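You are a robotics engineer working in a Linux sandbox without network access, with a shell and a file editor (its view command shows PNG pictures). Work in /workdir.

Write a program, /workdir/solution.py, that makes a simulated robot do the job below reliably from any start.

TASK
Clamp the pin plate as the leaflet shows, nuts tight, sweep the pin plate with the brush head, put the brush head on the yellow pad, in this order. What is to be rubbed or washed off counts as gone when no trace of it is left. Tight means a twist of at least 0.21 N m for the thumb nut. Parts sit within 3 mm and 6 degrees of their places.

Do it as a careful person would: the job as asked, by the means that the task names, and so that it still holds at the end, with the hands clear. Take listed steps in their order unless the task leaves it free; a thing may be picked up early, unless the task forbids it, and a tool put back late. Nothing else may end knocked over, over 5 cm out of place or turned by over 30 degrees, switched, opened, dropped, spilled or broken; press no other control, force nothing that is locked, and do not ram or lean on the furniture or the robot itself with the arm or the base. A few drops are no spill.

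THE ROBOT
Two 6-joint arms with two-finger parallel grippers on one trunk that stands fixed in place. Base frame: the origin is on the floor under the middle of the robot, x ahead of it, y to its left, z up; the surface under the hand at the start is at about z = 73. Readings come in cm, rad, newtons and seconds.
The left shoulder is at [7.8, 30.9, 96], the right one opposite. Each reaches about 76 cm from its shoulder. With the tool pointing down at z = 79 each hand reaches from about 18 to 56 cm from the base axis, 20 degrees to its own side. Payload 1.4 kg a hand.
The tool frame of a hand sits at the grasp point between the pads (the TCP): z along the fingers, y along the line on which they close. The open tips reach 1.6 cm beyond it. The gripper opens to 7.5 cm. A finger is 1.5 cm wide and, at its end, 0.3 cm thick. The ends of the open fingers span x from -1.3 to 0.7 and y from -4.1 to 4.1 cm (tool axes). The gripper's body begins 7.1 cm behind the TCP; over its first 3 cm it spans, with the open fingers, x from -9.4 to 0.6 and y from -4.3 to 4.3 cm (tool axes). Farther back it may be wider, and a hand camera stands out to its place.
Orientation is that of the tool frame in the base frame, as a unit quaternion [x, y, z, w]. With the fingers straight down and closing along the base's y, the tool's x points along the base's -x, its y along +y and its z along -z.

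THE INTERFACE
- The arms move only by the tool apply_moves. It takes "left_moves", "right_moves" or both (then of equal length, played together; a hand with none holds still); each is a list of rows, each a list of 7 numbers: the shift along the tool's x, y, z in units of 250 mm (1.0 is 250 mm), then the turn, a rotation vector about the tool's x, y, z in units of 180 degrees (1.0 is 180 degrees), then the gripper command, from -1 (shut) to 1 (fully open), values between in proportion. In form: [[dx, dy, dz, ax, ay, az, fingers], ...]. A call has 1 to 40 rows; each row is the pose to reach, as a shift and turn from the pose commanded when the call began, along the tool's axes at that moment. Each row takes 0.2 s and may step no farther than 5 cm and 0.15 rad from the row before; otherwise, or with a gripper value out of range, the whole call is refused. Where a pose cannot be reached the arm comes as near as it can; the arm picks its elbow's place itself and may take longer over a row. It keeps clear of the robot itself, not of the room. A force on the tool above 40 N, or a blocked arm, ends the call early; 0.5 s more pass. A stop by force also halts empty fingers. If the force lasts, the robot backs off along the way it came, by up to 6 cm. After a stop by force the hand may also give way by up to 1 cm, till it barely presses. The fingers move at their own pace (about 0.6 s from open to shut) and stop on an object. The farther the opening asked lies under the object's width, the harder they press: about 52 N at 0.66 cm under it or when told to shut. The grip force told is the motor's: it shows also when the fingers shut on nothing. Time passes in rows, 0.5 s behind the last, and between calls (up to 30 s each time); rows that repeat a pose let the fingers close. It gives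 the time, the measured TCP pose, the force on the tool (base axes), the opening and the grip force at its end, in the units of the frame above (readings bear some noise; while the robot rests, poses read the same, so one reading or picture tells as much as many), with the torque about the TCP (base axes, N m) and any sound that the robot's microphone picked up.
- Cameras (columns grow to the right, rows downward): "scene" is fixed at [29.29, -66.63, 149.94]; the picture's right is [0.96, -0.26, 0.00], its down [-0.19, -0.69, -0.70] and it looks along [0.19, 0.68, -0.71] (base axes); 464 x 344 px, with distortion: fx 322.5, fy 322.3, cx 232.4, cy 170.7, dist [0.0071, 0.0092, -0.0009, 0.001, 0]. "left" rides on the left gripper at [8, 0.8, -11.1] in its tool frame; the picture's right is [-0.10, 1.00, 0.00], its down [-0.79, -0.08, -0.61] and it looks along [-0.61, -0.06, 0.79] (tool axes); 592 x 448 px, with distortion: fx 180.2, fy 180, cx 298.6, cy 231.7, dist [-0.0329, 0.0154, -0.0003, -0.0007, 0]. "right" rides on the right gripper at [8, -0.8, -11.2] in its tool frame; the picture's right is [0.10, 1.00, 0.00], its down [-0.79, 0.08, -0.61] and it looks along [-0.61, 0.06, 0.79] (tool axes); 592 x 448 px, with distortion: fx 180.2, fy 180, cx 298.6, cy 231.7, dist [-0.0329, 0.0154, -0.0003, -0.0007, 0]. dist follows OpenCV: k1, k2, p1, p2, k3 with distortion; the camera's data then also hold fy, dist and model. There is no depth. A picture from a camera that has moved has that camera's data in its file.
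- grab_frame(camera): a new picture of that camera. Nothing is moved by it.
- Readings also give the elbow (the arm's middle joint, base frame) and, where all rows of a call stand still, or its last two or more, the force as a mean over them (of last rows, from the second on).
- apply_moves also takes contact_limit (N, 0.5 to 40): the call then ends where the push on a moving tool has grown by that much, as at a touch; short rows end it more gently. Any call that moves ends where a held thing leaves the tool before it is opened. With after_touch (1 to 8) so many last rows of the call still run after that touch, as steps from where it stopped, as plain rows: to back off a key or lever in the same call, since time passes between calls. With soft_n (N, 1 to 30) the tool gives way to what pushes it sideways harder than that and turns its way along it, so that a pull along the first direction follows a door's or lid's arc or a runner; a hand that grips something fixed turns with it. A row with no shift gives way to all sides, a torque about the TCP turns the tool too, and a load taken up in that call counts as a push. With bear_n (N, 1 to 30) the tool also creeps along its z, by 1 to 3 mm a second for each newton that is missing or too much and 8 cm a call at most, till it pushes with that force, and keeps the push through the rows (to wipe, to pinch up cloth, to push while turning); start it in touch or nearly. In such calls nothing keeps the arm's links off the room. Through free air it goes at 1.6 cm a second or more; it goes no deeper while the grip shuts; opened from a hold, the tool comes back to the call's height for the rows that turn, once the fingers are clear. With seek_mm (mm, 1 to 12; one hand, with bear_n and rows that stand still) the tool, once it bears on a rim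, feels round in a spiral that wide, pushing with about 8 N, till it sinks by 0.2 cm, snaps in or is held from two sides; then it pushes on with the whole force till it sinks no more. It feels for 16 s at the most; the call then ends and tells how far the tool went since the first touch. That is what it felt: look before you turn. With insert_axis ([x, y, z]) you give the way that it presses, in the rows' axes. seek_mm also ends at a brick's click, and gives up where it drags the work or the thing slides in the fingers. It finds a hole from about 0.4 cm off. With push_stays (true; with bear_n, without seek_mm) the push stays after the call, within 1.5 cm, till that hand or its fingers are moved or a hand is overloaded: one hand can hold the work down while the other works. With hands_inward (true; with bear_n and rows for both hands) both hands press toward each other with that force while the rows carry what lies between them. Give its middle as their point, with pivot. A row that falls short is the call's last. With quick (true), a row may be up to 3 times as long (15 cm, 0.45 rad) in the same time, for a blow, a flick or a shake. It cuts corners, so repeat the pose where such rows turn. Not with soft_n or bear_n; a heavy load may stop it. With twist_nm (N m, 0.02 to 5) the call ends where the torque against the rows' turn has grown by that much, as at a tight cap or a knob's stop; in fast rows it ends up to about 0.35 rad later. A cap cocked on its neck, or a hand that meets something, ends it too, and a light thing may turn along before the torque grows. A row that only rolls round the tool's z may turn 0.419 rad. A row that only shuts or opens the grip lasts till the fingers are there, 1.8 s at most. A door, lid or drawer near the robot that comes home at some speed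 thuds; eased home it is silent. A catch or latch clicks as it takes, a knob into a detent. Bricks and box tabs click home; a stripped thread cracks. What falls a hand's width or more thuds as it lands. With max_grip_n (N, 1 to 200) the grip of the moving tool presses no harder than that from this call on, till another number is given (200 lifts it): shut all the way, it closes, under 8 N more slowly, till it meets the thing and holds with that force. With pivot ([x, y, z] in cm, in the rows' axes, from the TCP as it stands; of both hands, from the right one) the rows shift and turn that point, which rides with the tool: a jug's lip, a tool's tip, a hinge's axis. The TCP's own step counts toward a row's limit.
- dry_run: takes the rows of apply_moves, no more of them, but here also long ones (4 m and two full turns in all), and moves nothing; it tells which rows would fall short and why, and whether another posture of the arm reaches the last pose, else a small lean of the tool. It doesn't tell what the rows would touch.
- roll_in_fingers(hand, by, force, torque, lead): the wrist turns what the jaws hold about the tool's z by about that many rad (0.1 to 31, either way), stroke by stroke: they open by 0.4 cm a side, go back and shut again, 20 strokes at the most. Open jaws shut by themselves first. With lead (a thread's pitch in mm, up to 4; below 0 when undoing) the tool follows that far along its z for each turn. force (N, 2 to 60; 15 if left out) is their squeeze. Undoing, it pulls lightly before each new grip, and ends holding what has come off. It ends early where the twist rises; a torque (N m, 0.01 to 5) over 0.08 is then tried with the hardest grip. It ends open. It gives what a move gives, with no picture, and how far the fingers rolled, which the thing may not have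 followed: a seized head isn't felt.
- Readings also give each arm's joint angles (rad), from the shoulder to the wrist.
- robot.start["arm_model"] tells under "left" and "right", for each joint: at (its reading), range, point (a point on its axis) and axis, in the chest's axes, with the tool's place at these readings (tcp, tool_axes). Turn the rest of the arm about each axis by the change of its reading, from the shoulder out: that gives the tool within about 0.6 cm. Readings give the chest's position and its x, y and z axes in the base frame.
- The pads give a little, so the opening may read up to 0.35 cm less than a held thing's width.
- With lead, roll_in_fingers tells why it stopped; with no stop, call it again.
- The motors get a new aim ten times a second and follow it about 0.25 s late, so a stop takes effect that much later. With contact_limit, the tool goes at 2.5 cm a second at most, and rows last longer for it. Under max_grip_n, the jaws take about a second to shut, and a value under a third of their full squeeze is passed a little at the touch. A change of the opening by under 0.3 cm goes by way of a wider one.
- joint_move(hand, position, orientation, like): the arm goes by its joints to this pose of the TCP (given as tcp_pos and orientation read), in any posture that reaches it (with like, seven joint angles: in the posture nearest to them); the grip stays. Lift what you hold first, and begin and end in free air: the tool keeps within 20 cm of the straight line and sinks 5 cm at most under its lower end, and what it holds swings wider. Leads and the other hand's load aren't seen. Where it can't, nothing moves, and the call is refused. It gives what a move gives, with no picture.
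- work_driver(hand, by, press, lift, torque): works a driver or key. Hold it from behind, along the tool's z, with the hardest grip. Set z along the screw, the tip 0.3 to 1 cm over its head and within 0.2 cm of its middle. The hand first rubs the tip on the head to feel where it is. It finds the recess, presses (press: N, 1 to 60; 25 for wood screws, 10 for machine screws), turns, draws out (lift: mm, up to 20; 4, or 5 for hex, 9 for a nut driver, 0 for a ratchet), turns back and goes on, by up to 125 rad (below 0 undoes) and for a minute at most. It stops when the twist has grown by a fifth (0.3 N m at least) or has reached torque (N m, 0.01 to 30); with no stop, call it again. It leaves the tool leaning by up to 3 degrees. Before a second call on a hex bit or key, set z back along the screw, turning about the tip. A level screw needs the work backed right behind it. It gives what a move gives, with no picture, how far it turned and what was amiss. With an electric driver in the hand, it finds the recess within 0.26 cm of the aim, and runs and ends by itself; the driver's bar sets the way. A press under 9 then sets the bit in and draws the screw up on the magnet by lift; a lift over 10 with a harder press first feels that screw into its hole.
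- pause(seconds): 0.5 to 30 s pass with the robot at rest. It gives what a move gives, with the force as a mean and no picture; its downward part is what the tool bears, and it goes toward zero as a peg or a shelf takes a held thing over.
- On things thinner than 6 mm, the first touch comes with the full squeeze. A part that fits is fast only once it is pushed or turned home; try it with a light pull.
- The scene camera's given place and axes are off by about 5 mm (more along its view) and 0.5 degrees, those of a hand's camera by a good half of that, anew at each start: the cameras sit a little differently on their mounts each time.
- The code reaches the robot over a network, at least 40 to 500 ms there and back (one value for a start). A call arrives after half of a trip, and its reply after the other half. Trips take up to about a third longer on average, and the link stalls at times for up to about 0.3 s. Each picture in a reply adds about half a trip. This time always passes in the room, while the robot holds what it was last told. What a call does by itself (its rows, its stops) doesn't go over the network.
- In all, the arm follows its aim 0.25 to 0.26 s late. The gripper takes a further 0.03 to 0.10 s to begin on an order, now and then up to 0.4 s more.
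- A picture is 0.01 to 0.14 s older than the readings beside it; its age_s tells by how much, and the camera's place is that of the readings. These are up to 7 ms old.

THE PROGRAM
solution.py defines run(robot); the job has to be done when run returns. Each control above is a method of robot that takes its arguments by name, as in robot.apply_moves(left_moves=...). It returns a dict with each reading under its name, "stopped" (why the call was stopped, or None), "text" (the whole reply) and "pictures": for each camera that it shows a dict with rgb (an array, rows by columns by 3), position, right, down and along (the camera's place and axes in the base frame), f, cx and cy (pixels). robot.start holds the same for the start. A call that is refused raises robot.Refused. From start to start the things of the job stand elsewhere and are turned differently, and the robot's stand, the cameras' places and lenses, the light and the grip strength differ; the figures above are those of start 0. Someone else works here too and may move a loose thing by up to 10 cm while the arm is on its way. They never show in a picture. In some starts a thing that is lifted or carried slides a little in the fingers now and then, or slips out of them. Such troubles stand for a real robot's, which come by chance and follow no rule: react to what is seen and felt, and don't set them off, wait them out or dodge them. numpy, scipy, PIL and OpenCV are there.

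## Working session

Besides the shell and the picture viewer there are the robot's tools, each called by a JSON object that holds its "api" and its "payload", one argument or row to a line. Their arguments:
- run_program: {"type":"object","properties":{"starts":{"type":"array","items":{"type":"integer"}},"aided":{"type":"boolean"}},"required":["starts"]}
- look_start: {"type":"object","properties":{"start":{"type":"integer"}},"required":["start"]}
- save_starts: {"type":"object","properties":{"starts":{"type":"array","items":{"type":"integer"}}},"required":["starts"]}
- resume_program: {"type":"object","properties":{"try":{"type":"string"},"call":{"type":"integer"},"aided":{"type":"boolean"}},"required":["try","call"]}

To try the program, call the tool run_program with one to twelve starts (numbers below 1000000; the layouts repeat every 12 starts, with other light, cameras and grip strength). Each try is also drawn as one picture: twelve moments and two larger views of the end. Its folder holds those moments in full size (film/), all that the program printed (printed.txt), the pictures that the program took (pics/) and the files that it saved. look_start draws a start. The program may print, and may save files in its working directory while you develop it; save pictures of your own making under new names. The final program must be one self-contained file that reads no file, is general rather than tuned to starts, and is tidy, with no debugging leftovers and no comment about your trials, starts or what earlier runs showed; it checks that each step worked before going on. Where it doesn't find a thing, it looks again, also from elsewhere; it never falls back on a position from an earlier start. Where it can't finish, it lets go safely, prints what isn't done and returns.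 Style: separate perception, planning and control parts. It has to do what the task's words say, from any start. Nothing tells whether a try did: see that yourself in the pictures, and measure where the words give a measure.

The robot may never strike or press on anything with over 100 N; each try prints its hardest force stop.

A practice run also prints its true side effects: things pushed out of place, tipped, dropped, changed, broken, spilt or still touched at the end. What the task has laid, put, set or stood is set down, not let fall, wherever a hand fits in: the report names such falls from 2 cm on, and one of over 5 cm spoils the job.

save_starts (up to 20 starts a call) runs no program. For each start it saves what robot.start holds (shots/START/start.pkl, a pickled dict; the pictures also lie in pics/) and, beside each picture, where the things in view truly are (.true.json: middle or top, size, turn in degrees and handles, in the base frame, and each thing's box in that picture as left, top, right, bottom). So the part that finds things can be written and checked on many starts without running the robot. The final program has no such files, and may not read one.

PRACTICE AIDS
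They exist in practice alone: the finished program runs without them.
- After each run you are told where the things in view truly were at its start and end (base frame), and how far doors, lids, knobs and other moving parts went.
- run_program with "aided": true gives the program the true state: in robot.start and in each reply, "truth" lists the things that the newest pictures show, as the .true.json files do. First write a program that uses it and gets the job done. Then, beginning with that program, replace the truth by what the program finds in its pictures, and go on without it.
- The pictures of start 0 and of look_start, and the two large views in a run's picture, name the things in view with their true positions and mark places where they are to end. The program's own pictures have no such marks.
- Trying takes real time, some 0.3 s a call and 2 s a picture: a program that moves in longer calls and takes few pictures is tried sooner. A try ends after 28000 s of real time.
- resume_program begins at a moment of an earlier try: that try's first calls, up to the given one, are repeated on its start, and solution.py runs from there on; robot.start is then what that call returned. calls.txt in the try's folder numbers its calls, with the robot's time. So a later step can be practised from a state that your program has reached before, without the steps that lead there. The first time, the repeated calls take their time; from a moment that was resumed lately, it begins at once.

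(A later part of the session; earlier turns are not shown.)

```bash
cd /workdir/dev; ls; wc -l src/*; cat mk.sh; cat src/70_arm.py
```

```text
a.txt
b.txt
ba.py
ba2.py
base0.py
col.py
cols.pkl
db.pkl
dbg.py
det0.pkl
det1.pkl
det10.pkl
det11.pkl
det2.pkl
det3.pkl
det4.pkl
det5.pkl
det6.pkl
det7.pkl
det8.pkl
det9.pkl
e1.py
e2.py
e3.py
e4.py
e5.py
e6.py
fithand.py
fitparts.py
fitshape.py
fr.py
fr2.py
kerr.py
kerr2.py
kin0.py
leaf.py
lib.py
mk.sh
phys.py
po.pkl
poses.pkl
src
src_bak1
t.py
tdet.py
tplan.py
truthdb.py
util.py
vis.py
x.py
   12 src/00_head.py
  102 src/10_geometry.py
   96 src/20_bench.py
   27 src/25_hand.py
   83 src/27_parts.py
   49 src/28_relief.py
   62 src/30_kinematics.py
  317 src/40_view.py
   75 src/42_outline.py
   94 src/44_colour.py
  230 src/46_detect.py
  113 src/50_scene.py
  150 src/55_grips.py
  260 src/60_plan.py
  147 src/70_arm.py
  215 src/80_job.py
 2032 total
#!/bin/bash
# usage: mk.sh [experiment.py [run call]]  -> builds dev/lib.py and solution.py
cd /workdir/dev
cat src/[0-9]*.py | grep -v '#D$' > lib.py
if [ -n "$1" ]; then cat src/[0-9]*.py dbg.py "$1" > ../solution.py; fi
if [ -n "$2" ]; then python - "$2" "$3" >> ../solution.py <<'PY'
import sys,pickle,glob,zlib,base64
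S=pickle.load(open(glob.glob(f'/workdir/runs/{sys.argv[1]}*')[0]+'/log.pkl','rb'))['states']
st=[s for s in S if s['calls']==int(sys.argv[2])]
if not st: sys.exit('states: '+str([(s['calls'],s['kind']) for s in S]))
print('\nSTATE=%r'%base64.b64encode(zlib.compress(pickle.dumps(st[-1]))).decode())
PY
fi
# --------------------------------------------------------------------------------------
# Control: one arm, moved in bench coordinates.
# --------------------------------------------------------------------------------------

class Setback(Exception):
    """A step did not go as planned."""


def thinned(poses, stride, swing):
    """As few of a dense row of poses as keep the steps between them within limits."""
    kept = [poses[0]]
    for pose, following in zip(poses, poses[1:]):
        step = step_between(kept[-1], following)
        if length(step[:3]) > stride or length(step[3:]) > swing:
            kept.append(pose)
    return kept[1:] + [poses[-1]]


class Arm:
    """Moves a hand to true places on the bench, and takes pictures with its camera.

    command is what the motors would read if the hand came to rest under the last order.
    held is the part in the fingers, and hold its pose in the tool frame.
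    """

    def __init__(self, robot, side, bench):
        self.robot, self.side = robot, side
        self.model = ArmModel(side, bench)
        self.take(robot.start)
        self.command, self.grip = self.reading, 1.0
        self.held, self.hold = None, None

    def take(self, reply):
        side = self.side
        self.reply = reply
        self.reading = make_pose(reply[side + "_tcp_pos"], Rotation.from_quat(reply[side + "_orientation"]).as_matrix())
        self.opening = reply[side + "_opening"]

    @property
    def tool(self):
        return self.model.tool(self.reading)

    @property
    def held_pose(self):
        return self.tool @ self.hold

    def holding_at(self, pose):
        """The tool pose that puts the held part at a pose."""
        return pose @ inverse(self.hold)

    def carry(self, part, hold=None):
        self.held, self.hold = part, hold
        self.model.load = part.kind.mass if part else 0.0

    def points(self, opening=None):
        """Points on the hand and on what it holds, in the tool frame."""
        hand = hand_points(round(self.opening if opening is None else opening, 1))
        return np.vstack(hand + ([place(self.hold, self.held.kind.rim)] if self.held else []))

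    def send(self, readings, **options):
        """Plays rows given as readings to reach. Tells whether all of them ran."""
        for start in range(0, len(readings), 40):
            steps = inverse(self.command) @ np.array(readings[start:start + 40])
            rows = np.c_[steps[:, :3, 3] / 25, vector_of(steps) / np.pi, np.full(len(steps), self.grip)]
            self.take(self.robot.apply_moves(**{self.side + "_moves": rows.tolist()}, **options))
            self.command = self.command @ steps[-1]
            if self.reply["stopped"]:
                self.trust_reading()
                return False
        return True

    def trust_reading(self):
        """Takes the hand's lag behind its command into the next moves."""
        self.command = self.reading

    def rows_through(self, readings, stride, swing=0.14):
        rows = [self.command]
        for reading in readings:
            rows += straight_path(rows[-1], reading, stride, swing)
        return rows[1:]

    def move(self, *tools, stride=1.0, **options):
        """Goes along straight lines through true tool poses."""
        return self.send(self.rows_through(self.model.reading_for(np.array(tools)), stride), **options)

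    def travel(self, end, obstacles, opening=None):
        """Goes to a tool pose by a way that keeps clear of the obstacles."""
        points = self.points() if opening is None else np.vstack([self.points(), self.points(opening)])
        legs = route(self.model, self.tool, end, points, obstacles)
        if legs is None:
            raise Setback(f"the {self.side} hand has no free way")
        if opening is not None:
            self.grip = 2 * opening / FULL_OPENING - 1
        readings = []
        for joints, stride in zip(legs, (2.0, 3.5, 2.0)):
            readings += thinned(joint_frames(self.side, joints)[6], stride, 0.13)
        if not self.send(self.rows_through(readings + readings[-1:], 4.0)):
            raise Setback(f"the {self.side} hand was stopped on its way")
        self.trust_reading()

    def settle(self, tool, point, tolerance):
        """Comes down to a tool pose, always from the same side, till a point of the tool frame is on its mark."""
        sideways = unit(np.cross(UP, tool[:3, 3] - self.model.shoulder()))
        lead = 0.35 * sideways + 0.9 * UP
        for _ in range(5):
            self.move(shift(*lead) @ tool, shift(*lead / 2) @ tool, tool, tool, stride=1.5)
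            self.trust_reading()
            miss = place(self.tool, point) - place(tool, point)
            note("   settle", miss=miss * 10)  #D
            if length(miss * (1, 1, 0.3)) < tolerance:
                break

    def shut(self, force):
        self.grip = -1.0
        self.send([self.command], max_grip_n=force)

    def open(self, opening):
        self.grip = 2 * min(opening / FULL_OPENING, 1) - 1
        self.send([self.command] * 2)

    def register(self, picture, clutter=()):
        """The view of a picture taken at the present reading."""
        view = View(picture)
        if self.model.calibrations < 5 and not self.held:
            self.model.calibrate(view, self.opening)
        view.pose = self.model.mount()
        view.covered = view.mask(finger_pieces(self.opening, FINGER_OUTLINE) + finger_pieces(self.opening)[1::2] + HAND_BODY[:2], 1)
        clutter = list(clutter) + (self.held.kind.solid(self.held_pose) if self.held else [])
        view.placed = self.model.register(view, self.reading, clutter)
        view.tool = view.pose @ inverse(self.model.mount())
        keep(self, view, picture)  #D
        return view

    def look(self, clutter=()):
        return self.register(self.robot.grab_frame(camera=self.side)["pictures"][self.side], clutter)


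def first_bench_pose(start):
    views = [View(start["pictures"]["scene"])]
    for side in SIDES:
        view = View(start["pictures"][side], CAMERA_MOUNT[side])
        view.covered = view.mask(hand_pieces(start[side + "_opening"])[:6], 6)
        view.pose = View(start["pictures"][side]).pose
        views.append(view)
    return locate_bench(views)
```

```bash
cd /workdir/dev; cat src/80_job.py; cat dbg.py; cat e5.py; cat e6.py
```

```text
# --------------------------------------------------------------------------------------
# Control: the job.
# --------------------------------------------------------------------------------------

# Places of the left hand for looking over the bench, as x, y, z, heading and lean in degrees.
SURVEY = [(-12, 30, 19, 0, 5), (-10, 43, 18, 25, 5), (-2, 28, 18, 70, 10), (-3, 38, 18, 10, 30),
          (-2, 18, 18, -20, 35), (2, 12, 18, -80, 20), (-14, 14, 20, -70, 5)]
PARKING = (-17, 44, 22, 20, 0)
PECKS = [(0.0, 0.0), (0.0, 0.0)] + [tuple(point[:2]) for radius in (0.13, 0.26) for point in ring(radius, 0, 6)]


def stance(side, x, y, z, heading, lean):
    """A tool pose given for the left hand, mirrored for the right one."""
    sign = 1 if side == "left" else -1
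    return shift(x, sign * y, z) @ tool_turn(np.radians(sign * heading), np.radians(lean))


def clear_above(tool, points, obstacles):
    """The tool pose raised till the points are well above the obstacles."""
    return shift(z=max(1.2 - obstacles.widened(1.0).gap(tool, points), 0.0)) @ tool


class Job:
    def __init__(self, robot):
        bench = first_bench_pose(robot.start)
        self.arms = [Arm(robot, side, bench) for side in SIDES]
        self.scene = Scene()
        self.planner = Planner(self.scene, [arm.model for arm in self.arms])
        self.working = None
        self.first_views = [arm.register(robot.start["pictures"][arm.side]) for arm in self.arms]

    def look(self, arm):
        return arm.look(self.scene.solids(arm.held))

    def travel(self, arm, tool, opening=None):
        """Brings a hand to a tool pose, after the other one has made room."""
        if self.working not in (None, arm):
            self.park(self.working)
        self.working = arm
        arm.travel(tool, self.scene.relief(arm.held), opening)

    def park(self, arm):
        arm.travel(stance(arm.side, *PARKING), self.scene.relief(arm.held))
        self.working = None

    def survey(self):
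        """Looks over the whole bench for the parts that are missing."""
        views, self.first_views = self.first_views, []
        for arm in self.arms[::-1]:
            for place_of_hand in SURVEY:
                self.travel(arm, stance(arm.side, *place_of_hand), FULL_OPENING)
                views.append(self.look(arm))
        views = [view for view in views if view.placed]
        self.scene.furnishings = self.scene.furnishings or find_furnishings(views)
        self.scene.search(views)
        for p in self.scene.loose(): note("found", p.kind.name, f"{p.merit:.2f}", pose=p.pose, kind=p.kind, quiet=p.merit > .85)  #D

    def look_around(self, arm, spot):
        """Looks for the missing parts near a spot, from several sides."""
        views = []
        outward = spot - arm.model.shoulder()
        for swing in np.radians((-50, 0, 50)):
            heading = np.arctan2(outward[1], outward[0]) + swing
            tools = np.array([shift(*spot[:2], 13) @ turn("z", heading) @ shift(-back) @ tool_turn(0, lean)
                              for back in (6, 10, 14, 18, 22) for lean in (0.1, 0.35, 0.6)])
            tools = tools[slack_of(arm.model.joints_at(tools)) > 0.1]
            if len(tools):
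                self.travel(arm, clear_above(tools[0], arm.points(FULL_OPENING), self.scene.relief().widened(1.5)), FULL_OPENING)
                views.append(self.look(arm))
        self.scene.search([view for view in views if view.placed], spot)
        note("looked around", spot, {k.name: n for k, n in self.scene.missing().items()})  #D

    def lose(self, arm, parts, why):
        """Forgets where parts were, looks for them nearby, and ends the present action."""
        note("LOSE", [p.kind.name for p in parts], why)  #D
        for part in parts:
            self.scene.parts.remove(part)
        self.look_around(arm, parts[0].pose[:3, 3])
        raise Setback(why)

    def pick(self, arm, move):
        part, opening = move.part, move.width + JAW_PLAY
        variant = inverse(part.pose) @ move.start
        planned = move.start @ move.grip
        points = arm.points(opening)
        self.travel(arm, clear_above(planned, points, self.scene.relief()), opening)
        views = [self.look(arm)]
        gone = self.scene.vanished(views[0], part.pose[:3, 3])
        if not self.scene.refit(part, views) or gone:
            self.lose(arm, gone or [part], "something has moved")
        tool = part.pose @ variant @ move.grip
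        change = step_between(planned, tool)
        if length(change[:3]) > 0.4 or length(change[3:]) > 0.15:
            raise Setback(f"the {part.kind.name} lies otherwise than it seemed")

        arm.settle(shift(z=-0.7) @ clear_above(tool, points, self.scene.relief()), PINCH, 0.12)
        arm.move(tool, tool, stride=0.5, contact_limit=8)
        views.append(self.look(arm))
        if not self.scene.refit(part, views):
            self.withdraw(arm)
            self.lose(arm, [part], f"the {part.kind.name} is not between the fingers")
        tool = part.pose @ variant @ move.grip
        note("at grasp", step=step_between(tool, arm.tool))  #D
        for _ in range(2):
            if length(place(tool, PINCH) - place(arm.tool, PINCH)) > 0.15:
                arm.trust_reading()
                arm.move(shift(z=0.6) @ tool, tool, tool, stride=0.5, contact_limit=8)
                note("corrected", step=step_between(tool, arm.tool))  #D

        hold = inverse(move.grip)
        slide = step_between(hold, inverse(arm.tool) @ part.pose @ variant)
        arm.shut(50 if part.kind.mass > 0.05 else 30)
        note("shut", arm.opening, move.width)  #D
        if abs(arm.opening + 0.1 - move.width) > 0.45:
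            arm.open(opening)
            self.withdraw(arm)
            self.lose(arm, [part], f"the fingers did not shut on the {part.kind.name}")
        arm.carry(part, nudged(hold, slide * (1, 0, 1, 0, 1, 0)))
        arm.move(shift(z=resting_depth(part.kind, part.pose) + 1.5) @ arm.tool, stride=0.8)

    def withdraw(self, arm):
        """Draws the empty hand straight up."""
        tool = arm.tool
        tools = straight_path(tool, clear_above(tool, arm.points(), self.scene.relief()), 1.0, 1.0)
        joints = np.clip(arm.model.joints_at(np.array(tools + tools[-1:])), JOINT_LOW, JOINT_HIGH)
        arm.send(arm.rows_through(joint_frames(arm.side, joints)[6], 1.5))
        arm.trust_reading()

    def check_hold(self, arm, width):
        """Looks at the held part and learns how it lies in the fingers."""
        part = arm.held
        if arm.opening < width - 0.5:
            self.dropped(arm)
        view = self.look(arm)
        arm.hold, agreement = fit_in_hand(part.kind, arm.hold, view.tool, [view])

    def dropped(self, arm):
        part = arm.held
        part.pose = arm.held_pose
        arm.carry(None)
        self.lose(arm, [part], f"the {part.kind.name} slipped out of the fingers")

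    def lower(self, arm, pose, depth, width):
        """Lowers the held part till it rests at a pose, which it enters from depth above."""
        kind = arm.held.kind
        for peck in PECKS:
            aim = shift(*peck) @ pose
            tip = place(arm.hold @ inverse(pose), pose[:3, 3] - kind.half[2] * UP)
            arm.settle(arm.holding_at(shift(z=depth + 0.3) @ aim), tip, 0.04 if depth else 0.2)
            arm.move(arm.holding_at(shift(z=-0.15) @ aim), arm.holding_at(shift(z=-0.15) @ aim), stride=0.4, contact_limit=6)
            left = arm.held_pose[2, 3] - pose[2, 3]
            note("lowered", peck, f"left {left:.2f}", arm.reply["stopped"], arm.reply[arm.side + "_force"], step=step_between(pose, arm.held_pose))  #D
            if left < 0.35:
                return
            arm.move(arm.holding_at(shift(z=depth + 1.2) @ aim), stride=0.8)
            self.check_hold(arm, width)
        raise Setback(f"the {kind.name} does not go into its place")

    def put(self, arm, move):
        part, site = move.part, move.target
        entry = arm.holding_at(shift(z=site.depth + 0.3) @ move.end)
        try:
            self.travel(arm, clear_above(entry, arm.points(), self.scene.relief(part)))
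        except Setback:
            if arm.opening < move.width - 0.5:
                self.dropped(arm)
            raise
        self.check_hold(arm, move.width)
        self.lower(arm, move.end, site.depth, move.width)
        arm.open(move.width + JAW_PLAY)
        arm.carry(None)
        part.pose = move.goal.pose if move.goal else site.pose
        self.withdraw(arm)
        view = self.look(arm)
        if move.goal and self.scene.sits_at(part, part.pose, [view]):
            part.fitted, move.goal.part = True, part
        elif move.goal or not self.scene.refit(part, [view]):
            self.lose(arm, [part], f"the {part.kind.name} is not where it was put")

    def shove(self, arm, shove):
        self.travel(arm, clear_above(shove.tools[0], arm.points(0.0), self.scene.relief()), 0.0)
        if not self.scene.refit(shove.part, [self.look(arm)]):
            self.lose(arm, [shove.part], "something has moved")
        arm.settle(shift(z=1.5) @ shove.tools[0], PINCH, 0.12)
        arm.move(*shove.tools, stride=0.4, contact_limit=10)
        shove.part.pose = shove.end
        self.withdraw(arm)
        self.lose(arm, [shove.part], "the part has been turned")

    def fill(self, goals):
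        """Puts a part at each of the goals, which are all for one kind."""
        kind = goals[0].kind
        for _ in range(16):
            checkpoint(self, goals)  #D
            goals = [goal for goal in goals if goal.part is None]
            if not goals:
                return
            try:
                if self.scene.missing():
                    self.survey()
                parts = [part for part in self.scene.loose() if part.kind is kind]
                action = self.planner.next_action(parts, goals)
                describe(action)  #D
                if action is None:
                    raise Setback(f"no way to take a {kind.name} was found")
                arm = self.arms[action.arm]
                if isinstance(action, Shove):
                    self.shove(arm, action)
                else:
                    self.pick(arm, action)
                    self.put(arm, action)
            except Setback as setback:
                note("SETBACK", setback)  #D
                if any(arm.held for arm in self.arms): raise  #D
        raise Setback(f"a {kind.name} could not be fitted")


import pickle, time, traceback, base64, zlib, copy
np.set_printoptions(precision=2,suppress=True,linewidth=200)
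LOG=[];CTX={'calls':0,'truth':None,'time':0,'t0':time.time(),'states':[]}
D=np.radians
KN={k.name:k for k in KINDS}
def TP(x,y,z,heading=0,lean=0): return shift(x,y,z)@tool_turn(D(heading),D(lean))
class Counting:
    def __init__(s,robot): s.r=robot;s.start=robot.start;s.Refused=robot.Refused;CTX['truth']=robot.start.get('truth')
    def __getattr__(s,n):
        f=getattr(s.r,n)
        def g(**kw):
            CTX['calls']+=1;r=f(**kw)
            if r.get('truth') and n=='grab_frame': CTX['truth']=r['truth']
            CTX['time']=r.get('time',CTX['time'])
            if r.get('stopped') and 'contact_limit' not in kw: print('      stopped:',r['stopped'])
            if r.get('sound'): print('      sound:',r['sound'])
            return r
        return g
def true_place(kind,near):
    c=[(place(inverse(CTX['BT']),t['centre']),t['tilt']) for t in CTX['truth'] or [] if t['name']==kind.name]
    return min(c,key=lambda e:length(e[0]-near),default=None)
def note(*a,step=None,miss=None,pose=None,kind=None,quiet=False):
    s=' '.join(map(str,a))
    if miss is not None: s+=f' {miss.round(1)}'
    if step is not None: s+=f' mm {(step[:3]*10).round(1)} deg {np.degrees(step[3:]).round(1)}'
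    if pose is not None:
        if LOG: LOG[-1].setdefault('pieces',[]).append((s,kind.solid(pose)))
        t=true_place(kind,pose[:3,3]);s+=f' at {pose[:3,3].round(1)} tilt {np.degrees(np.arccos(pose[2,2].clip(-1,1))):.0f}'
        if t is not None and length(t[0]-pose[:3,3])<4:
            s+=f' | err mm {((pose[:3,3]-t[0])*10).round(1)} true tilt {t[1]}';quiet=quiet and length(t[0]-pose[:3,3])<.2
    if not quiet: print(f"{CTX['calls']:4d} p{len(LOG)-1:<3d}{s}",flush=True)
def keep(arm,view,pic):
    pic=dict(pic);pic['rgb']=cv2.imencode('.png',np.asarray(pic['rgb']))[1]
    LOG.append(dict(pose=view.pose,tool=view.tool,side=arm.side,opening=arm.opening,pic=pic,share=view.share,reading=arm.reading,truth=CTX['truth'],hold=arm.hold,held=arm.held and arm.held.kind.name,calls=CTX['calls']))
    if view.share<.55: note('   low share',round(view.share,2))
def desc(T): return f'lean{np.degrees(np.arccos(-T[2,2])):3.0f} hd{np.degrees(np.arctan2(-T[0,1],T[1,1])):5.0f} pit{np.degrees(np.arcsin(-T[2,0])):4.0f} jaw{np.degrees(np.arcsin(T[2,1])):4.0f}'
def describe(m):
    h=f"== t={CTX['time']:.0f} real={time.time()-CTX['t0']:.0f}"
    if m is None: note(h,'NO PLAN')
    elif isinstance(m,Shove): note(h,'SHOVE',SIDES[m.arm],m.part.kind.name,m.part.pose[:3,3],m.end[:3,3],desc(m.tools[0]))
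    else: note(h,f'{m.part.kind.name} {SIDES[m.arm]} {m.cost:.1f}',m.part.pose[:3,3].round(1),desc(m.start@m.grip),'->',m.end[:3,3].round(1),desc(m.end@m.grip),'' if m.goal else 'STOP')
def checkpoint(job,goals=None):
    st=dict(calls=CTX['calls'],BT=CTX['BT'],furn=job.scene.furnishings,parts=[(p.kind.name,p.pose,p.fitted) for p in job.scene.parts],working=job.working and job.working.side,
      arms=[dict(model=copy.deepcopy(a.model.__dict__),command=a.command,grip=a.grip,hold=a.hold,held=job.scene.parts.index(a.held) if a.held else None) for a in job.arms],kind=goals[0].kind.name if goals else '')
    CTX['states'].append(st)
def dump(): pickle.dump(dict(log=LOG,states=CTX['states']),open('log.pkl','wb'))
def make_job(robot):
    robot=Counting(robot)
    if 'STATE' not in globals():
        B=first_bench_pose(robot.start);CTX['BT']=shift(47.3,2.0+5*round((B[1,3]-2)/5),73)
        return Job(robot)
    st=pickle.loads(zlib.decompress(base64.b64decode(STATE)));CTX['BT']=st['BT'];CTX['calls']=st['calls']
    r=robot.r.pause(seconds=.5);CTX['calls']+=1;robot.start=r
    job=Job.__new__(Job);job.robot=robot;job.arms=[Arm(robot,h,st['BT']) for h in SIDES];job.scene=Scene();job.first_views=[]
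    job.scene.furnishings=st['furn'];job.scene.parts=[Part(KN[n],T,f) for n,T,f in st['parts']]
    for p in job.scene.parts: p.merit=1
    for a,s in zip(job.arms,st['arms']):
        a.model.__dict__.update(s['model']);a.command=s['command'];a.grip=s['grip'];a.hold=s['hold'];a.held=None if s['held'] is None else job.scene.parts[s['held']]
    job.planner=Planner(job.scene,[a.model for a in job.arms]);job.working=next((a for a in job.arms if a.side==st['working']),None)
    if hasattr(job,'fresh'): job.fresh()
    return job
def open_steps(job):
    steps=leaflet_steps()
    for g in sum(steps,[]): g.part=next((p for p in job.scene.parts if p.fitted and p.kind is g.kind and length((p.pose-g.pose)[:2,3])<.5),None)
    return steps
def run(robot):
    try:
        job=make_job(robot)
        for goals in open_steps(job)[:8]: job.fill(goals)
    except Exception: traceback.print_exc(file=__import__('sys').stdout)
    finally: dump()
def run(robot):
    job=make_job(robot);out=[];rng=np.random.default_rng(0)
    for k,T in((0,TP(0,8,17,-25,10)),(1,TP(14,-24,15,10,35))):
        a=job.arms[k];h=a.side
        a.send(a.rows_through([a.model.reading_for(T)],3));q0=joints_for(h,a.command)
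        def go(tag,qs):
            a.send(list(joint_frames(h,q0+np.outer(qs,np.ones(6)*[1,-1,1,1,1,1]) /1000)[6]));out.append((h,tag,joints_for(h,a.command)-q0,joints_for(h,a.reading)-q0,a.reply[h+'_force']))
        go('pre',[-30,-15,0])
        for x in list(range(2,21,2))+list(range(18,-21,-2)): go('stair',[x])
        for v in(1,3,10,30):
            for s in(1,-1,1,-1): go(f'v{v}',[-s*45,-s*45]+list(s*np.r_[np.linspace(-45,-6*v,3)[1:] if v<7 else [],np.arange(max(-6*v,-30),1,v)]))
        a.send(a.rows_through([a.model.reading_for(TP(-14,40 if k==0 else -40,22))],3))
    pickle.dump(out,open('fr.pkl','wb'))
```

```bash
cd /workdir/dev; cat src/00_head.py src/10_geometry.py src/20_bench.py src/25_hand.py src/27_parts.py src/28_relief.py src/30_kinematics.py
```

```text
"""Clamps the pin plate as the leaflet shows, sweeps it, and puts the brush head on the pad."""

import functools
import itertools
from dataclasses import dataclass, field

import cv2
import numpy as np
from scipy.spatial import ConvexHull
from scipy.spatial.transform import Rotation
from scipy.stats import qmc

# --------------------------------------------------------------------------------------
# Geometry. Lengths are in cm, angles in rad, poses are 4 x 4 matrices (or stacks of them).
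# --------------------------------------------------------------------------------------

UP = np.array([0.0, 0.0, 1.0])


def first(entry):
    return entry[0]


def unit(vector):
    vector = np.asarray(vector, float)
    return vector / (np.linalg.norm(vector, axis=-1, keepdims=True) + 1e-12)


def length(vector):
    return np.linalg.norm(vector, axis=-1)


def shift(x=0.0, y=0.0, z=0.0):
    x, y, z = np.broadcast_arrays(x, y, z)
    pose = np.tile(np.eye(4), x.shape + (1, 1))
    pose[..., :3, 3] = np.stack([x, y, z], -1)
    return pose


def turn(axis, angle):
    """A turn about the axis "x", "y" or "z"."""
    angle = np.asarray(angle, float)
    i, j = {"x": (1, 2), "y": (2, 0), "z": (0, 1)}[axis]
    pose = np.tile(np.eye(4), angle.shape + (1, 1))
    pose[..., i, i] = pose[..., j, j] = np.cos(angle)
    pose[..., j, i] = np.sin(angle)
    pose[..., i, j] = -np.sin(angle)
    return pose


def make_pose(position, rotation):
    pose = np.eye(4)
    pose[:3, :3], pose[:3, 3] = rotation, position
    return pose


def rotation_of(vector):
    return cv2.Rodrigues(np.array(vector, float))[0]


def vector_of(rotation):
    return Rotation.from_matrix(rotation[..., :3, :3]).as_rotvec()


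def vector_between(start, end):
    """The rotation vector that turns one direction into another."""
    axis = np.cross(unit(start), unit(end))
    return unit(axis) * np.arctan2(length(axis), unit(start) @ unit(end))


def inverse(pose):
    return np.linalg.inv(pose)


def place(pose, points):
    """Points of the pose's own frame, in the outer frame."""
    return np.asarray(points, float) @ np.swapaxes(pose[..., :3, :3], -1, -2) + (
        pose[..., None, :3, 3] if np.ndim(points) > 1 else pose[..., :3, 3])


def nudged(pose, step):
    """The pose shifted by step[:3] and turned about its own origin by step[3:], in outer axes."""
    return make_pose(pose[:3, 3] + step[:3], rotation_of(step[3:]) @ pose[:3, :3])


def step_between(start, end):
    return np.r_[end[:3, 3] - start[:3, 3], vector_of(end[:3, :3] @ start[:3, :3].T)]


def straight_path(start, end, stride, swing):
    """Poses after start up to end, at most stride (cm) and swing (rad) apart."""
    step = step_between(start, end)
    count = int(np.ceil(max(length(step[:3]) / stride, length(step[3:]) / swing, 1e-9)))
    return [nudged(start, step * (k + 1) / count) for k in range(count)]


def tool_turn(heading, lean):
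    """The tool with level jaws, its fingers leaning from straight down toward the heading."""
    return turn("z", heading) @ turn("y", np.pi - np.asarray(lean, float))


def wrapped(angle):
    return (angle + np.pi) % (2 * np.pi) - np.pi


def ring(radius, z, count=24):
    angle = np.arange(count) * 2 * np.pi / count
    return np.c_[radius * np.cos(angle), radius * np.sin(angle), np.full(count, float(z))]


def corners(xs, ys, zs):
    return np.array(list(itertools.product(xs, ys, zs)), float)


# --------------------------------------------------------------------------------------
# What the workplace looks like. The bench frame has its origin on the table under the
# middle of the fixture base, x away from the robot and y along the base.
# --------------------------------------------------------------------------------------

COLOURS = {
    "mat": (62, 98, 108), "wood": (160, 128, 88), "steel": (140, 143, 142), "shade": (70, 78, 78),
    "white": (200, 202, 190), "pad": (200, 170, 30), "sheet": (48, 100, 68), "hole": (50, 50, 50),
    "ring": (190, 160, 70), "floor": (100, 98, 105), "tray": (70, 70, 72),
}
TABLE_HEIGHT = 73.0
MAT_TOP, BASE_TOP, RACK_TOP = 0.8, 3.8, 2.1
BUTTON_HOLES = [(1.5, 5.8), (-1.5, -5.8)]
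PIN_HOLES = [(-1.5, 5.8), (1.5, -5.8)]
STOP_HOLES = [(3.9, 2.8), (3.9, -2.8)]
HEEL_HOLES = [(0.0, 13.4), (0.0, -13.4)]
STUDS = [(0.0, 10.2), (0.0, -10.2)]
STUD_RADIUS, STUD_TOP = 0.4, 10.2
LEAFLET_WIDTH, TRAY_TOP = 42.0, 3.0
WASHER_STANDS, STAND_RADIUS, STAND_TOP = [(-9.9, -21.0), (-9.9, -26.5)], 0.65, 1.6


@dataclass
class Patch:
    """A level rectangle (half: its two half sizes) or disc (half: its radius) of one colour."""
    colour: str
    around: str
    centre: tuple
    half: object
    top: float
    block: bool = False

    def covers(self, xy):
        offset = np.asarray(xy)[..., :2] - self.centre
        return length(offset) < self.half if np.isscalar(self.half) else (np.abs(offset) < self.half).all(-1)

    def rim(self):
        """Points on the rim and its outward normals there."""
        if np.isscalar(self.half):
            outward = ring(1.0, 0.0, 12)
            return (*self.centre, self.top) + self.half * outward, outward
        points, normals = [], []
        for axis, sign in itertools.product((0, 1), (-1, 1)):
            count = int(np.clip(2 * self.half[1 - axis] / 0.9, 0, 60))
            side = np.zeros((count, 3))
            side[:, axis] = sign * self.half[axis]
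            side[:, 1 - axis] = np.linspace(-1, 1, count + 2)[1:-1] * self.half[1 - axis]
            points.append(side + (*self.centre, self.top))
            normals.append(np.tile(sign * np.eye(3)[axis], (count, 1)))
        return np.vstack(points), np.vstack(normals)


TABLE = Patch("wood", "floor", (17.6, 0.0), (40.0, 70.0), 0.0)
SHEET = Patch("sheet", "wood", (9.45, -12.5), (10.0, 19.95), 0.0)
MAT = Patch("mat", "wood", (-2.53, 0.0), (15.97, 42.02), MAT_TOP - 0.1)
PAD = Patch("pad", "mat", (9.0, 34.5), (3.85, 5.1), MAT_TOP)
BASE = Patch("steel", "mat", (0.0, 0.0), (8.0, 15.2), BASE_TOP, True)
RACKS = [Patch("white", "mat", (-2.5, 29.0), (4.3, 7.3), RACK_TOP, True),
         Patch("white", "mat", (1.7, -23.5), (1.6, 4.1), RACK_TOP, True)]
RACK_HOLES = [(-2.5 + x, 29.0 + y) for x in (-3, 3) for y in (-6, 0, 6)]
POST_RACK_HOLES = [(1.7, -21.0), (1.7, -26.0)]
PATCHES = [
    TABLE, SHEET, MAT, PAD, Patch("white", "mat", (-17.3, 0.0), (0.75, 5.55), MAT_TOP), BASE, *RACKS,
    *[Patch("hole", "steel", (x, 0.0), (0.2, 14.5), BASE_TOP) for x in (-6, -3, 3, 6)],
    *[Patch("ring", "steel", xy, 0.93, BASE_TOP) for xy in PIN_HOLES],
    *[Patch("hole", "steel", xy, 0.34, BASE_TOP) for xy in BUTTON_HOLES + STOP_HOLES],
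    *[Patch("hole", "steel", xy, 0.45, BASE_TOP) for xy in HEEL_HOLES],
    *[Patch("hole", "white", xy, 0.38, RACK_TOP) for xy in RACK_HOLES],
    *[Patch("hole", "white", xy, 0.46, RACK_TOP) for xy in POST_RACK_HOLES],
]
BLOCKS = [patch for patch in PATCHES if patch.block]


def patch_at(xy):
    """Index of the uppermost patch at each place."""
    index = np.zeros(np.shape(xy)[:-1], int)
    for k, patch in enumerate(PATCHES):
        index[patch.covers(xy)] = k
    return index


def bench_edges():
    """Edge points, outward normals, the colours inside and outside, and which edges top a wall."""
    rows = []
    for k, patch in enumerate(PATCHES):
        points, normals = patch.rim()
        keep = (patch_at(points - 0.1 * normals) == k) & ((patch is not TABLE) | (normals[:, 0] < 0))
        beyond = patch_at(points + 0.1 * normals)
        for point, normal, other in zip(points[keep], normals[keep], beyond[keep]):
            around = PATCHES[other].colour if PATCHES[other] is SHEET else patch.around
            rows.append((point, normal, COLOURS[patch.colour], COLOURS[around], patch.block))
    return [np.array(column) for column in zip(*rows)]


BENCH_EDGES = bench_edges()

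# The hand, as convex pieces in the tool frame. A finger is given by its cross sections,
# each as z, the range in x, and the range in y counted from its pad.
FULL_OPENING = 7.5
FINGERTIP = 1.6
CAMERA_MOUNT = {
    "left": make_pose((8.0, 0.8, -11.11), rotation_of(np.radians((-28.45, -31.40, 91.77)))),
    "right": make_pose((8.0, -0.8, -11.11), rotation_of(np.radians((-30.53, -27.76, 81.10)))),
}
FINGER_OUTLINE = [(1.57, (-0.59, 0.59), (0, 0.29)), (-0.41, (-2.17, 0.35), (0, 0.76)),
                  (-5.13, (-6.97, 0.75), (0.43, 2.24))]
FINGER_SOLID = [(FINGERTIP, (-0.65, 0.7), (0, 0.32)), (-0.4, (-2.2, 0.7), (0, 0.75)),
                (-7.1, (-9.2, 0.8), (0, 2.8))]
HAND_BODY = [corners((-9.4, 0.8), (-5.0, 5.0), (-10.1, -7.1)),
             corners((-7.5, -1.3), (-3.1, 3.1), (-21.0, -10.1)),
             corners((-1.3, 9.0), (-1.6, 1.6), (-14.0, -11.6)),
             place(shift(8.0, 0.0, -11.1) @ turn("y", -0.66), corners((-2.2, 2.2), (-3.1, 3.1), (-2.8, 0.2)))]


def finger_pieces(opening, sections=FINGER_SOLID):
    levels = [corners(xs, np.add(ys, opening / 2), [z]) for z, xs, ys in sections]
    return [np.vstack(pair) * (1, sign, 1) for sign in (-1, 1) for pair in zip(levels, levels[1:])]


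def hand_pieces(opening):
    return finger_pieces(opening) + HAND_BODY


def cone(low, high, lower, upper=None):
    return np.vstack([ring(lower, low), ring(upper or lower, high)])


def turned(*segments):
    """Convex pieces of a round part from (low, high, radius[, upper radius]), centred on its length."""
    return [cone(*segment) - UP * segments[-1][1] / 2 for segment in segments]


def slab(long, wide, thick):
    return [corners((-long / 2, long / 2), (-wide / 2, wide / 2), (-thick / 2, thick / 2))]


@dataclass(eq=False)
class Kind:
    """A sort of part. Its frame lies in its middle, with z up as it is fitted and x along a slab.

    tints gives each piece its colour, handle numbers the piece by which it is held, and
    reversible is true where it may be fitted upside down.
    """
    name: str
    count: int
    tints: list
    pieces: list
    handle: int = 0
    round: bool = True
    reversible: bool = False
    mass: float = 0.03

    def __post_init__(self):
        self.tints = self.tints * (len(self.pieces) // len(self.tints))
        self.vertices = np.vstack(self.pieces)
        self.half = self.vertices.max(0)
        self.width = np.ptp(self.pieces[self.handle][:, 1])
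        self.radius = length(self.vertices).max()
        self.rim = np.vstack([(piece[:, None] + piece)[np.triu_indices(8)] / 2 if len(piece) == 8 else piece[::2]
                              for piece in self.pieces] + [self.half * UP, -self.half * UP])
        self.planes = [ConvexHull(piece).equations for piece in self.pieces]
        cloud = (qmc.Halton(3, scramble=False).random(6000) * 2 - 1) * self.half
        self.filling = {tint: cloud[self.contains(cloud, tint)][:100] for tint in self.tints}

    def contains(self, points, tint=None):
        """Which points lie inside the part, or inside its pieces of one tint."""
        return np.any([(points @ planes[:, :3].T + planes[:, 3]).max(1) < 0
                       for planes, own in zip(self.planes, self.tints) if tint in (None, own)], 0)

    def solid(self, pose):
        return [place(pose, piece) for piece in self.pieces]


STEM = 1.25
PEG = ((0, 0.25, 0.2, 0.37), (0.25, STEM, 0.37))
BUTTON = Kind("rest button", 2, ["black"], turned(*PEG, (STEM, 2.4, 0.68)), 2)
PIN = Kind("locating pin", 2, ["brass"], turned(*PEG, (STEM, 2.4, 0.68), (2.4, 3.07, 0.38), (3.07, 3.6, 0.38, 0.15)), 2)
STOP = Kind("stop pin", 2, ["red"], turned(*PEG, (STEM, 3.52, 0.92), (3.52, 3.9, 0.92, 0.73)), 2)
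POST = Kind("heel post", 2, ["black"], turned((0, 0.27, 0.31, 0.48), (0.27, STEM, 0.48), (STEM, 4.2, 1.07),
                                              (4.2, 4.7, 0.39), (4.7, 5.0, 0.39, 0.21)), 2)
SLEEVE = Kind("buffer sleeve", 2, ["green"], turned((0, 2.6, 0.88)), reversible=True)
PLATE = Kind("pin plate", 1, ["slate"], slab(16.0, 5.6, 1.8), round=False, mass=0.4)
STRAP = Kind("strap clamp", 2, ["blue"], slab(7.8, 2.3, 1.2), round=False, reversible=True)
WASHER = Kind("thick washer", 2, ["bright"], turned((0, 0.5, 1.12)), reversible=True)
NUT = Kind("thumb nut", 2, ["brass"], turned((0, 0.9, 0.92), (0.9, 1.6, 1.43)), 1)
BRUSH = Kind("brush head", 1, ["grey", "grey", "collar", "orange", "orange"],
             [corners((-3.1, 3.1), (-1.42, 1.42), (-4.5, 0.0)), cone(0.7, 4.5, 1.35), cone(0.0, 0.7, 1.45),
              corners((-3.5, -3.1), (-1.8, 1.8), (-3.78, 0.25)), corners((3.1, 3.5), (-1.8, 1.8), (-3.78, 0.25))],
             1, round=False, mass=0.1)
KINDS = [BRUSH, PLATE, STRAP, STOP, SLEEVE, POST, NUT, PIN, BUTTON, WASHER]
SOCKETS = {POST: POST_RACK_HOLES + HEEL_HOLES, **dict.fromkeys((BUTTON, PIN, STOP), RACK_HOLES + BUTTON_HOLES + PIN_HOLES + STOP_HOLES)}
PLATE_TOP = BASE_TOP + 2.95
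STRAP_STUD_HOLE, STRAP_HEEL_HOLE = (-0.6, 0.0), (2.6, 0.0)


@dataclass(eq=False)
class Part:
    kind: Kind
    pose: np.ndarray
    fitted: bool = False

    @property
    def solid(self):
        return self.kind.solid(self.pose)


class Relief:
    """The height of the topmost surface at each place of the bench."""

    CELL = 0.125
    LOW, HIGH = np.array([-32.0, -70.0]), np.array([48.0, 70.0])
    PLACES = np.stack(np.meshgrid(np.arange(LOW[0], HIGH[0], CELL), np.arange(LOW[1], HIGH[1], CELL), indexing="ij"), -1)

    def __init__(self, heights):
        self.heights, self.wider = heights.astype(np.float32), {}

    @classmethod
    def cells(cls, points):
        index = np.rint((points[..., :2] - cls.LOW) / cls.CELL).astype(int)
        return tuple(np.clip(index[..., k], 0, cls.PLACES.shape[k] - 1) for k in (0, 1))

    def at(self, points):
        return self.heights[self.cells(np.asarray(points))]

    def covered_with(self, pieces):
        relief = Relief(self.heights)
        for piece in pieces:
            window = tuple(slice(cells.min(), cells.max() + 1) for cells in self.cells(piece))
            planes = ConvexHull(piece).equations
            rise = np.where(np.abs(planes[:, 2]) < 1e-6, 1e-6, planes[:, 2])
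            limits = -(self.PLACES[window] @ planes[:, :2].T + planes[:, 3]) / rise
            top, bottom = limits[..., rise > 0].min(-1), limits[..., rise < 0].max(-1)
            relief.heights[window] = np.maximum(relief.heights[window], np.where(top > bottom, top, -np.inf))
        return relief

    def widened(self, margin):
        if margin not in self.wider:
            width = 2 * int(round(margin / self.CELL)) + 1
            disc = cv2.getStructuringElement(cv2.MORPH_ELLIPSE, (width, width))
            self.wider[margin] = Relief(cv2.dilate(self.heights, disc))
        return self.wider[margin]

    def gap(self, poses, points):
        """How high above the relief the points of a body stay, at each of its poses."""
        placed = place(poses, points)
        return (placed[..., 2] - self.at(placed)).min(-1)


PATCH_MAP = patch_at(Relief.PLACES)
FLOOR = Relief(np.array([MAT_TOP if patch is MAT else patch.top for patch in PATCHES])[PATCH_MAP]).covered_with(
    [cone(0, STAND_TOP, STAND_RADIUS) + (*xy, 0) for xy in WASHER_STANDS])
NOTHING = Relief(np.full(PATCH_MAP.shape, -20.0))
STUD_SOLIDS = [cone(BASE_TOP, STUD_TOP, STUD_RADIUS) + (*xy, 0) for xy in STUDS]


# --------------------------------------------------------------------------------------
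# The arm's geometry: both arms in one convention, in the robot's base frame.
# --------------------------------------------------------------------------------------

SIDES = ("left", "right")
ARM_FOOT = {"left": (6.0, 30.0, 96.0), "right": (6.0, -30.0, 96.0)}
ARM_LINKS = [("z", (0, 0, 0)), ("y", (2.0, 0, 0)), ("y", (0, 0, 26.4)), ("y", (-6.0, 0, 24.5)),
             ("x", (0, 0, 7.4)), ("z", (0, 0, 0))]
WRIST_TO_TCP = np.array([4.4, 0.0, 16.63])
JOINT_LOW = np.array([-1.6, -1.53, 0.42, -1.53, -1.53, -2.05])
JOINT_HIGH = np.array([1.6, 2.05, 3.05, 1.53, 1.53, 2.05])


def joint_frames(side, joints):
    """The frames of the six joints, followed by that of the tool."""
    frames = [shift(*ARM_FOOT[side])]
    for k, (axis, offset) in enumerate(ARM_LINKS):
        frames.append(frames[-1] @ shift(*offset) @ turn(axis, joints[..., k]))
    return frames[1:] + [frames[-1] @ shift(*WRIST_TO_TCP)]


def joints_for(side, tool):
    """Joint angles for tool poses. The arm is stretched toward a pose that lies too far."""
    wrist = tool[..., :3, 3] - tool[..., :3, :3] @ WRIST_TO_TCP - ARM_FOOT[side]
    heading = np.arctan2(wrist[..., 1], wrist[..., 0])
    local = turn("z", -heading) @ tool
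    pitch = np.arctan2(local[..., 0, 2], local[..., 2, 2]) % (2 * np.pi)
    yaw = -np.arcsin(np.clip(local[..., 1, 2], -1, 1))
    roll = np.arctan2(local[..., 1, 0], local[..., 1, 1])
    (out, _, _), (_, _, upper), (back, _, ahead), (_, _, short) = (link[1] for link in ARM_LINKS[1:5])
    fore = np.hypot(back, ahead)
    u = length(wrist[..., :2]) - out - short * np.sin(pitch)
    v = wrist[..., 2] - short * np.cos(pitch)
    cosine = (u * u + v * v - upper ** 2 - fore ** 2) / (2 * upper * fore)
    bend = np.arccos(np.clip(cosine, -1, 1))
    shoulder = np.arctan2(u, v) - np.arctan2(fore * np.sin(bend), upper + fore * np.cos(bend))
    elbow = bend + np.arctan2(-back, ahead)
    return np.stack([heading, shoulder, elbow, pitch - shoulder - elbow, yaw, roll], -1)


def slack_of(joints):
    """By how much (rad) joint angles stay inside their ranges."""
    return np.minimum(joints - JOINT_LOW, JOINT_HIGH - joints).min(-1)


def joint_axes(frames):
    """Directions of the joints' axes and points on them."""
    axes = [frame[..., :3, "xyz".index(link[0])] for frame, link in zip(frames, ARM_LINKS)]
    return np.stack(axes, -2), np.stack([frame[..., :3, 3] for frame in frames[:6]], -2)


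def gravity_torques(frames, load):
    """Torques (N m) that the arm's weight and a load (kg) at the TCP put on the joints."""
    axes, points = joint_axes(frames)
    _, shoulder, elbow, wrist, hand, _ = np.moveaxis(points, -2, 0)
    masses = [(1.3, (shoulder + elbow) / 2, 2), (1.2, (elbow + wrist) / 2, 3), (0.4, hand, 4),
              (0.9, place(frames[6], (-4.4, 0, -10)), 6), (load, frames[6][..., :3, 3], 6)]
    sideways = np.cross(axes, UP)
    return sum(0.0981 * mass * ((centre[..., None, :] - points) * sideways).sum(-1) * (np.arange(6) < carriers)
               for mass, centre, carriers in masses)
```

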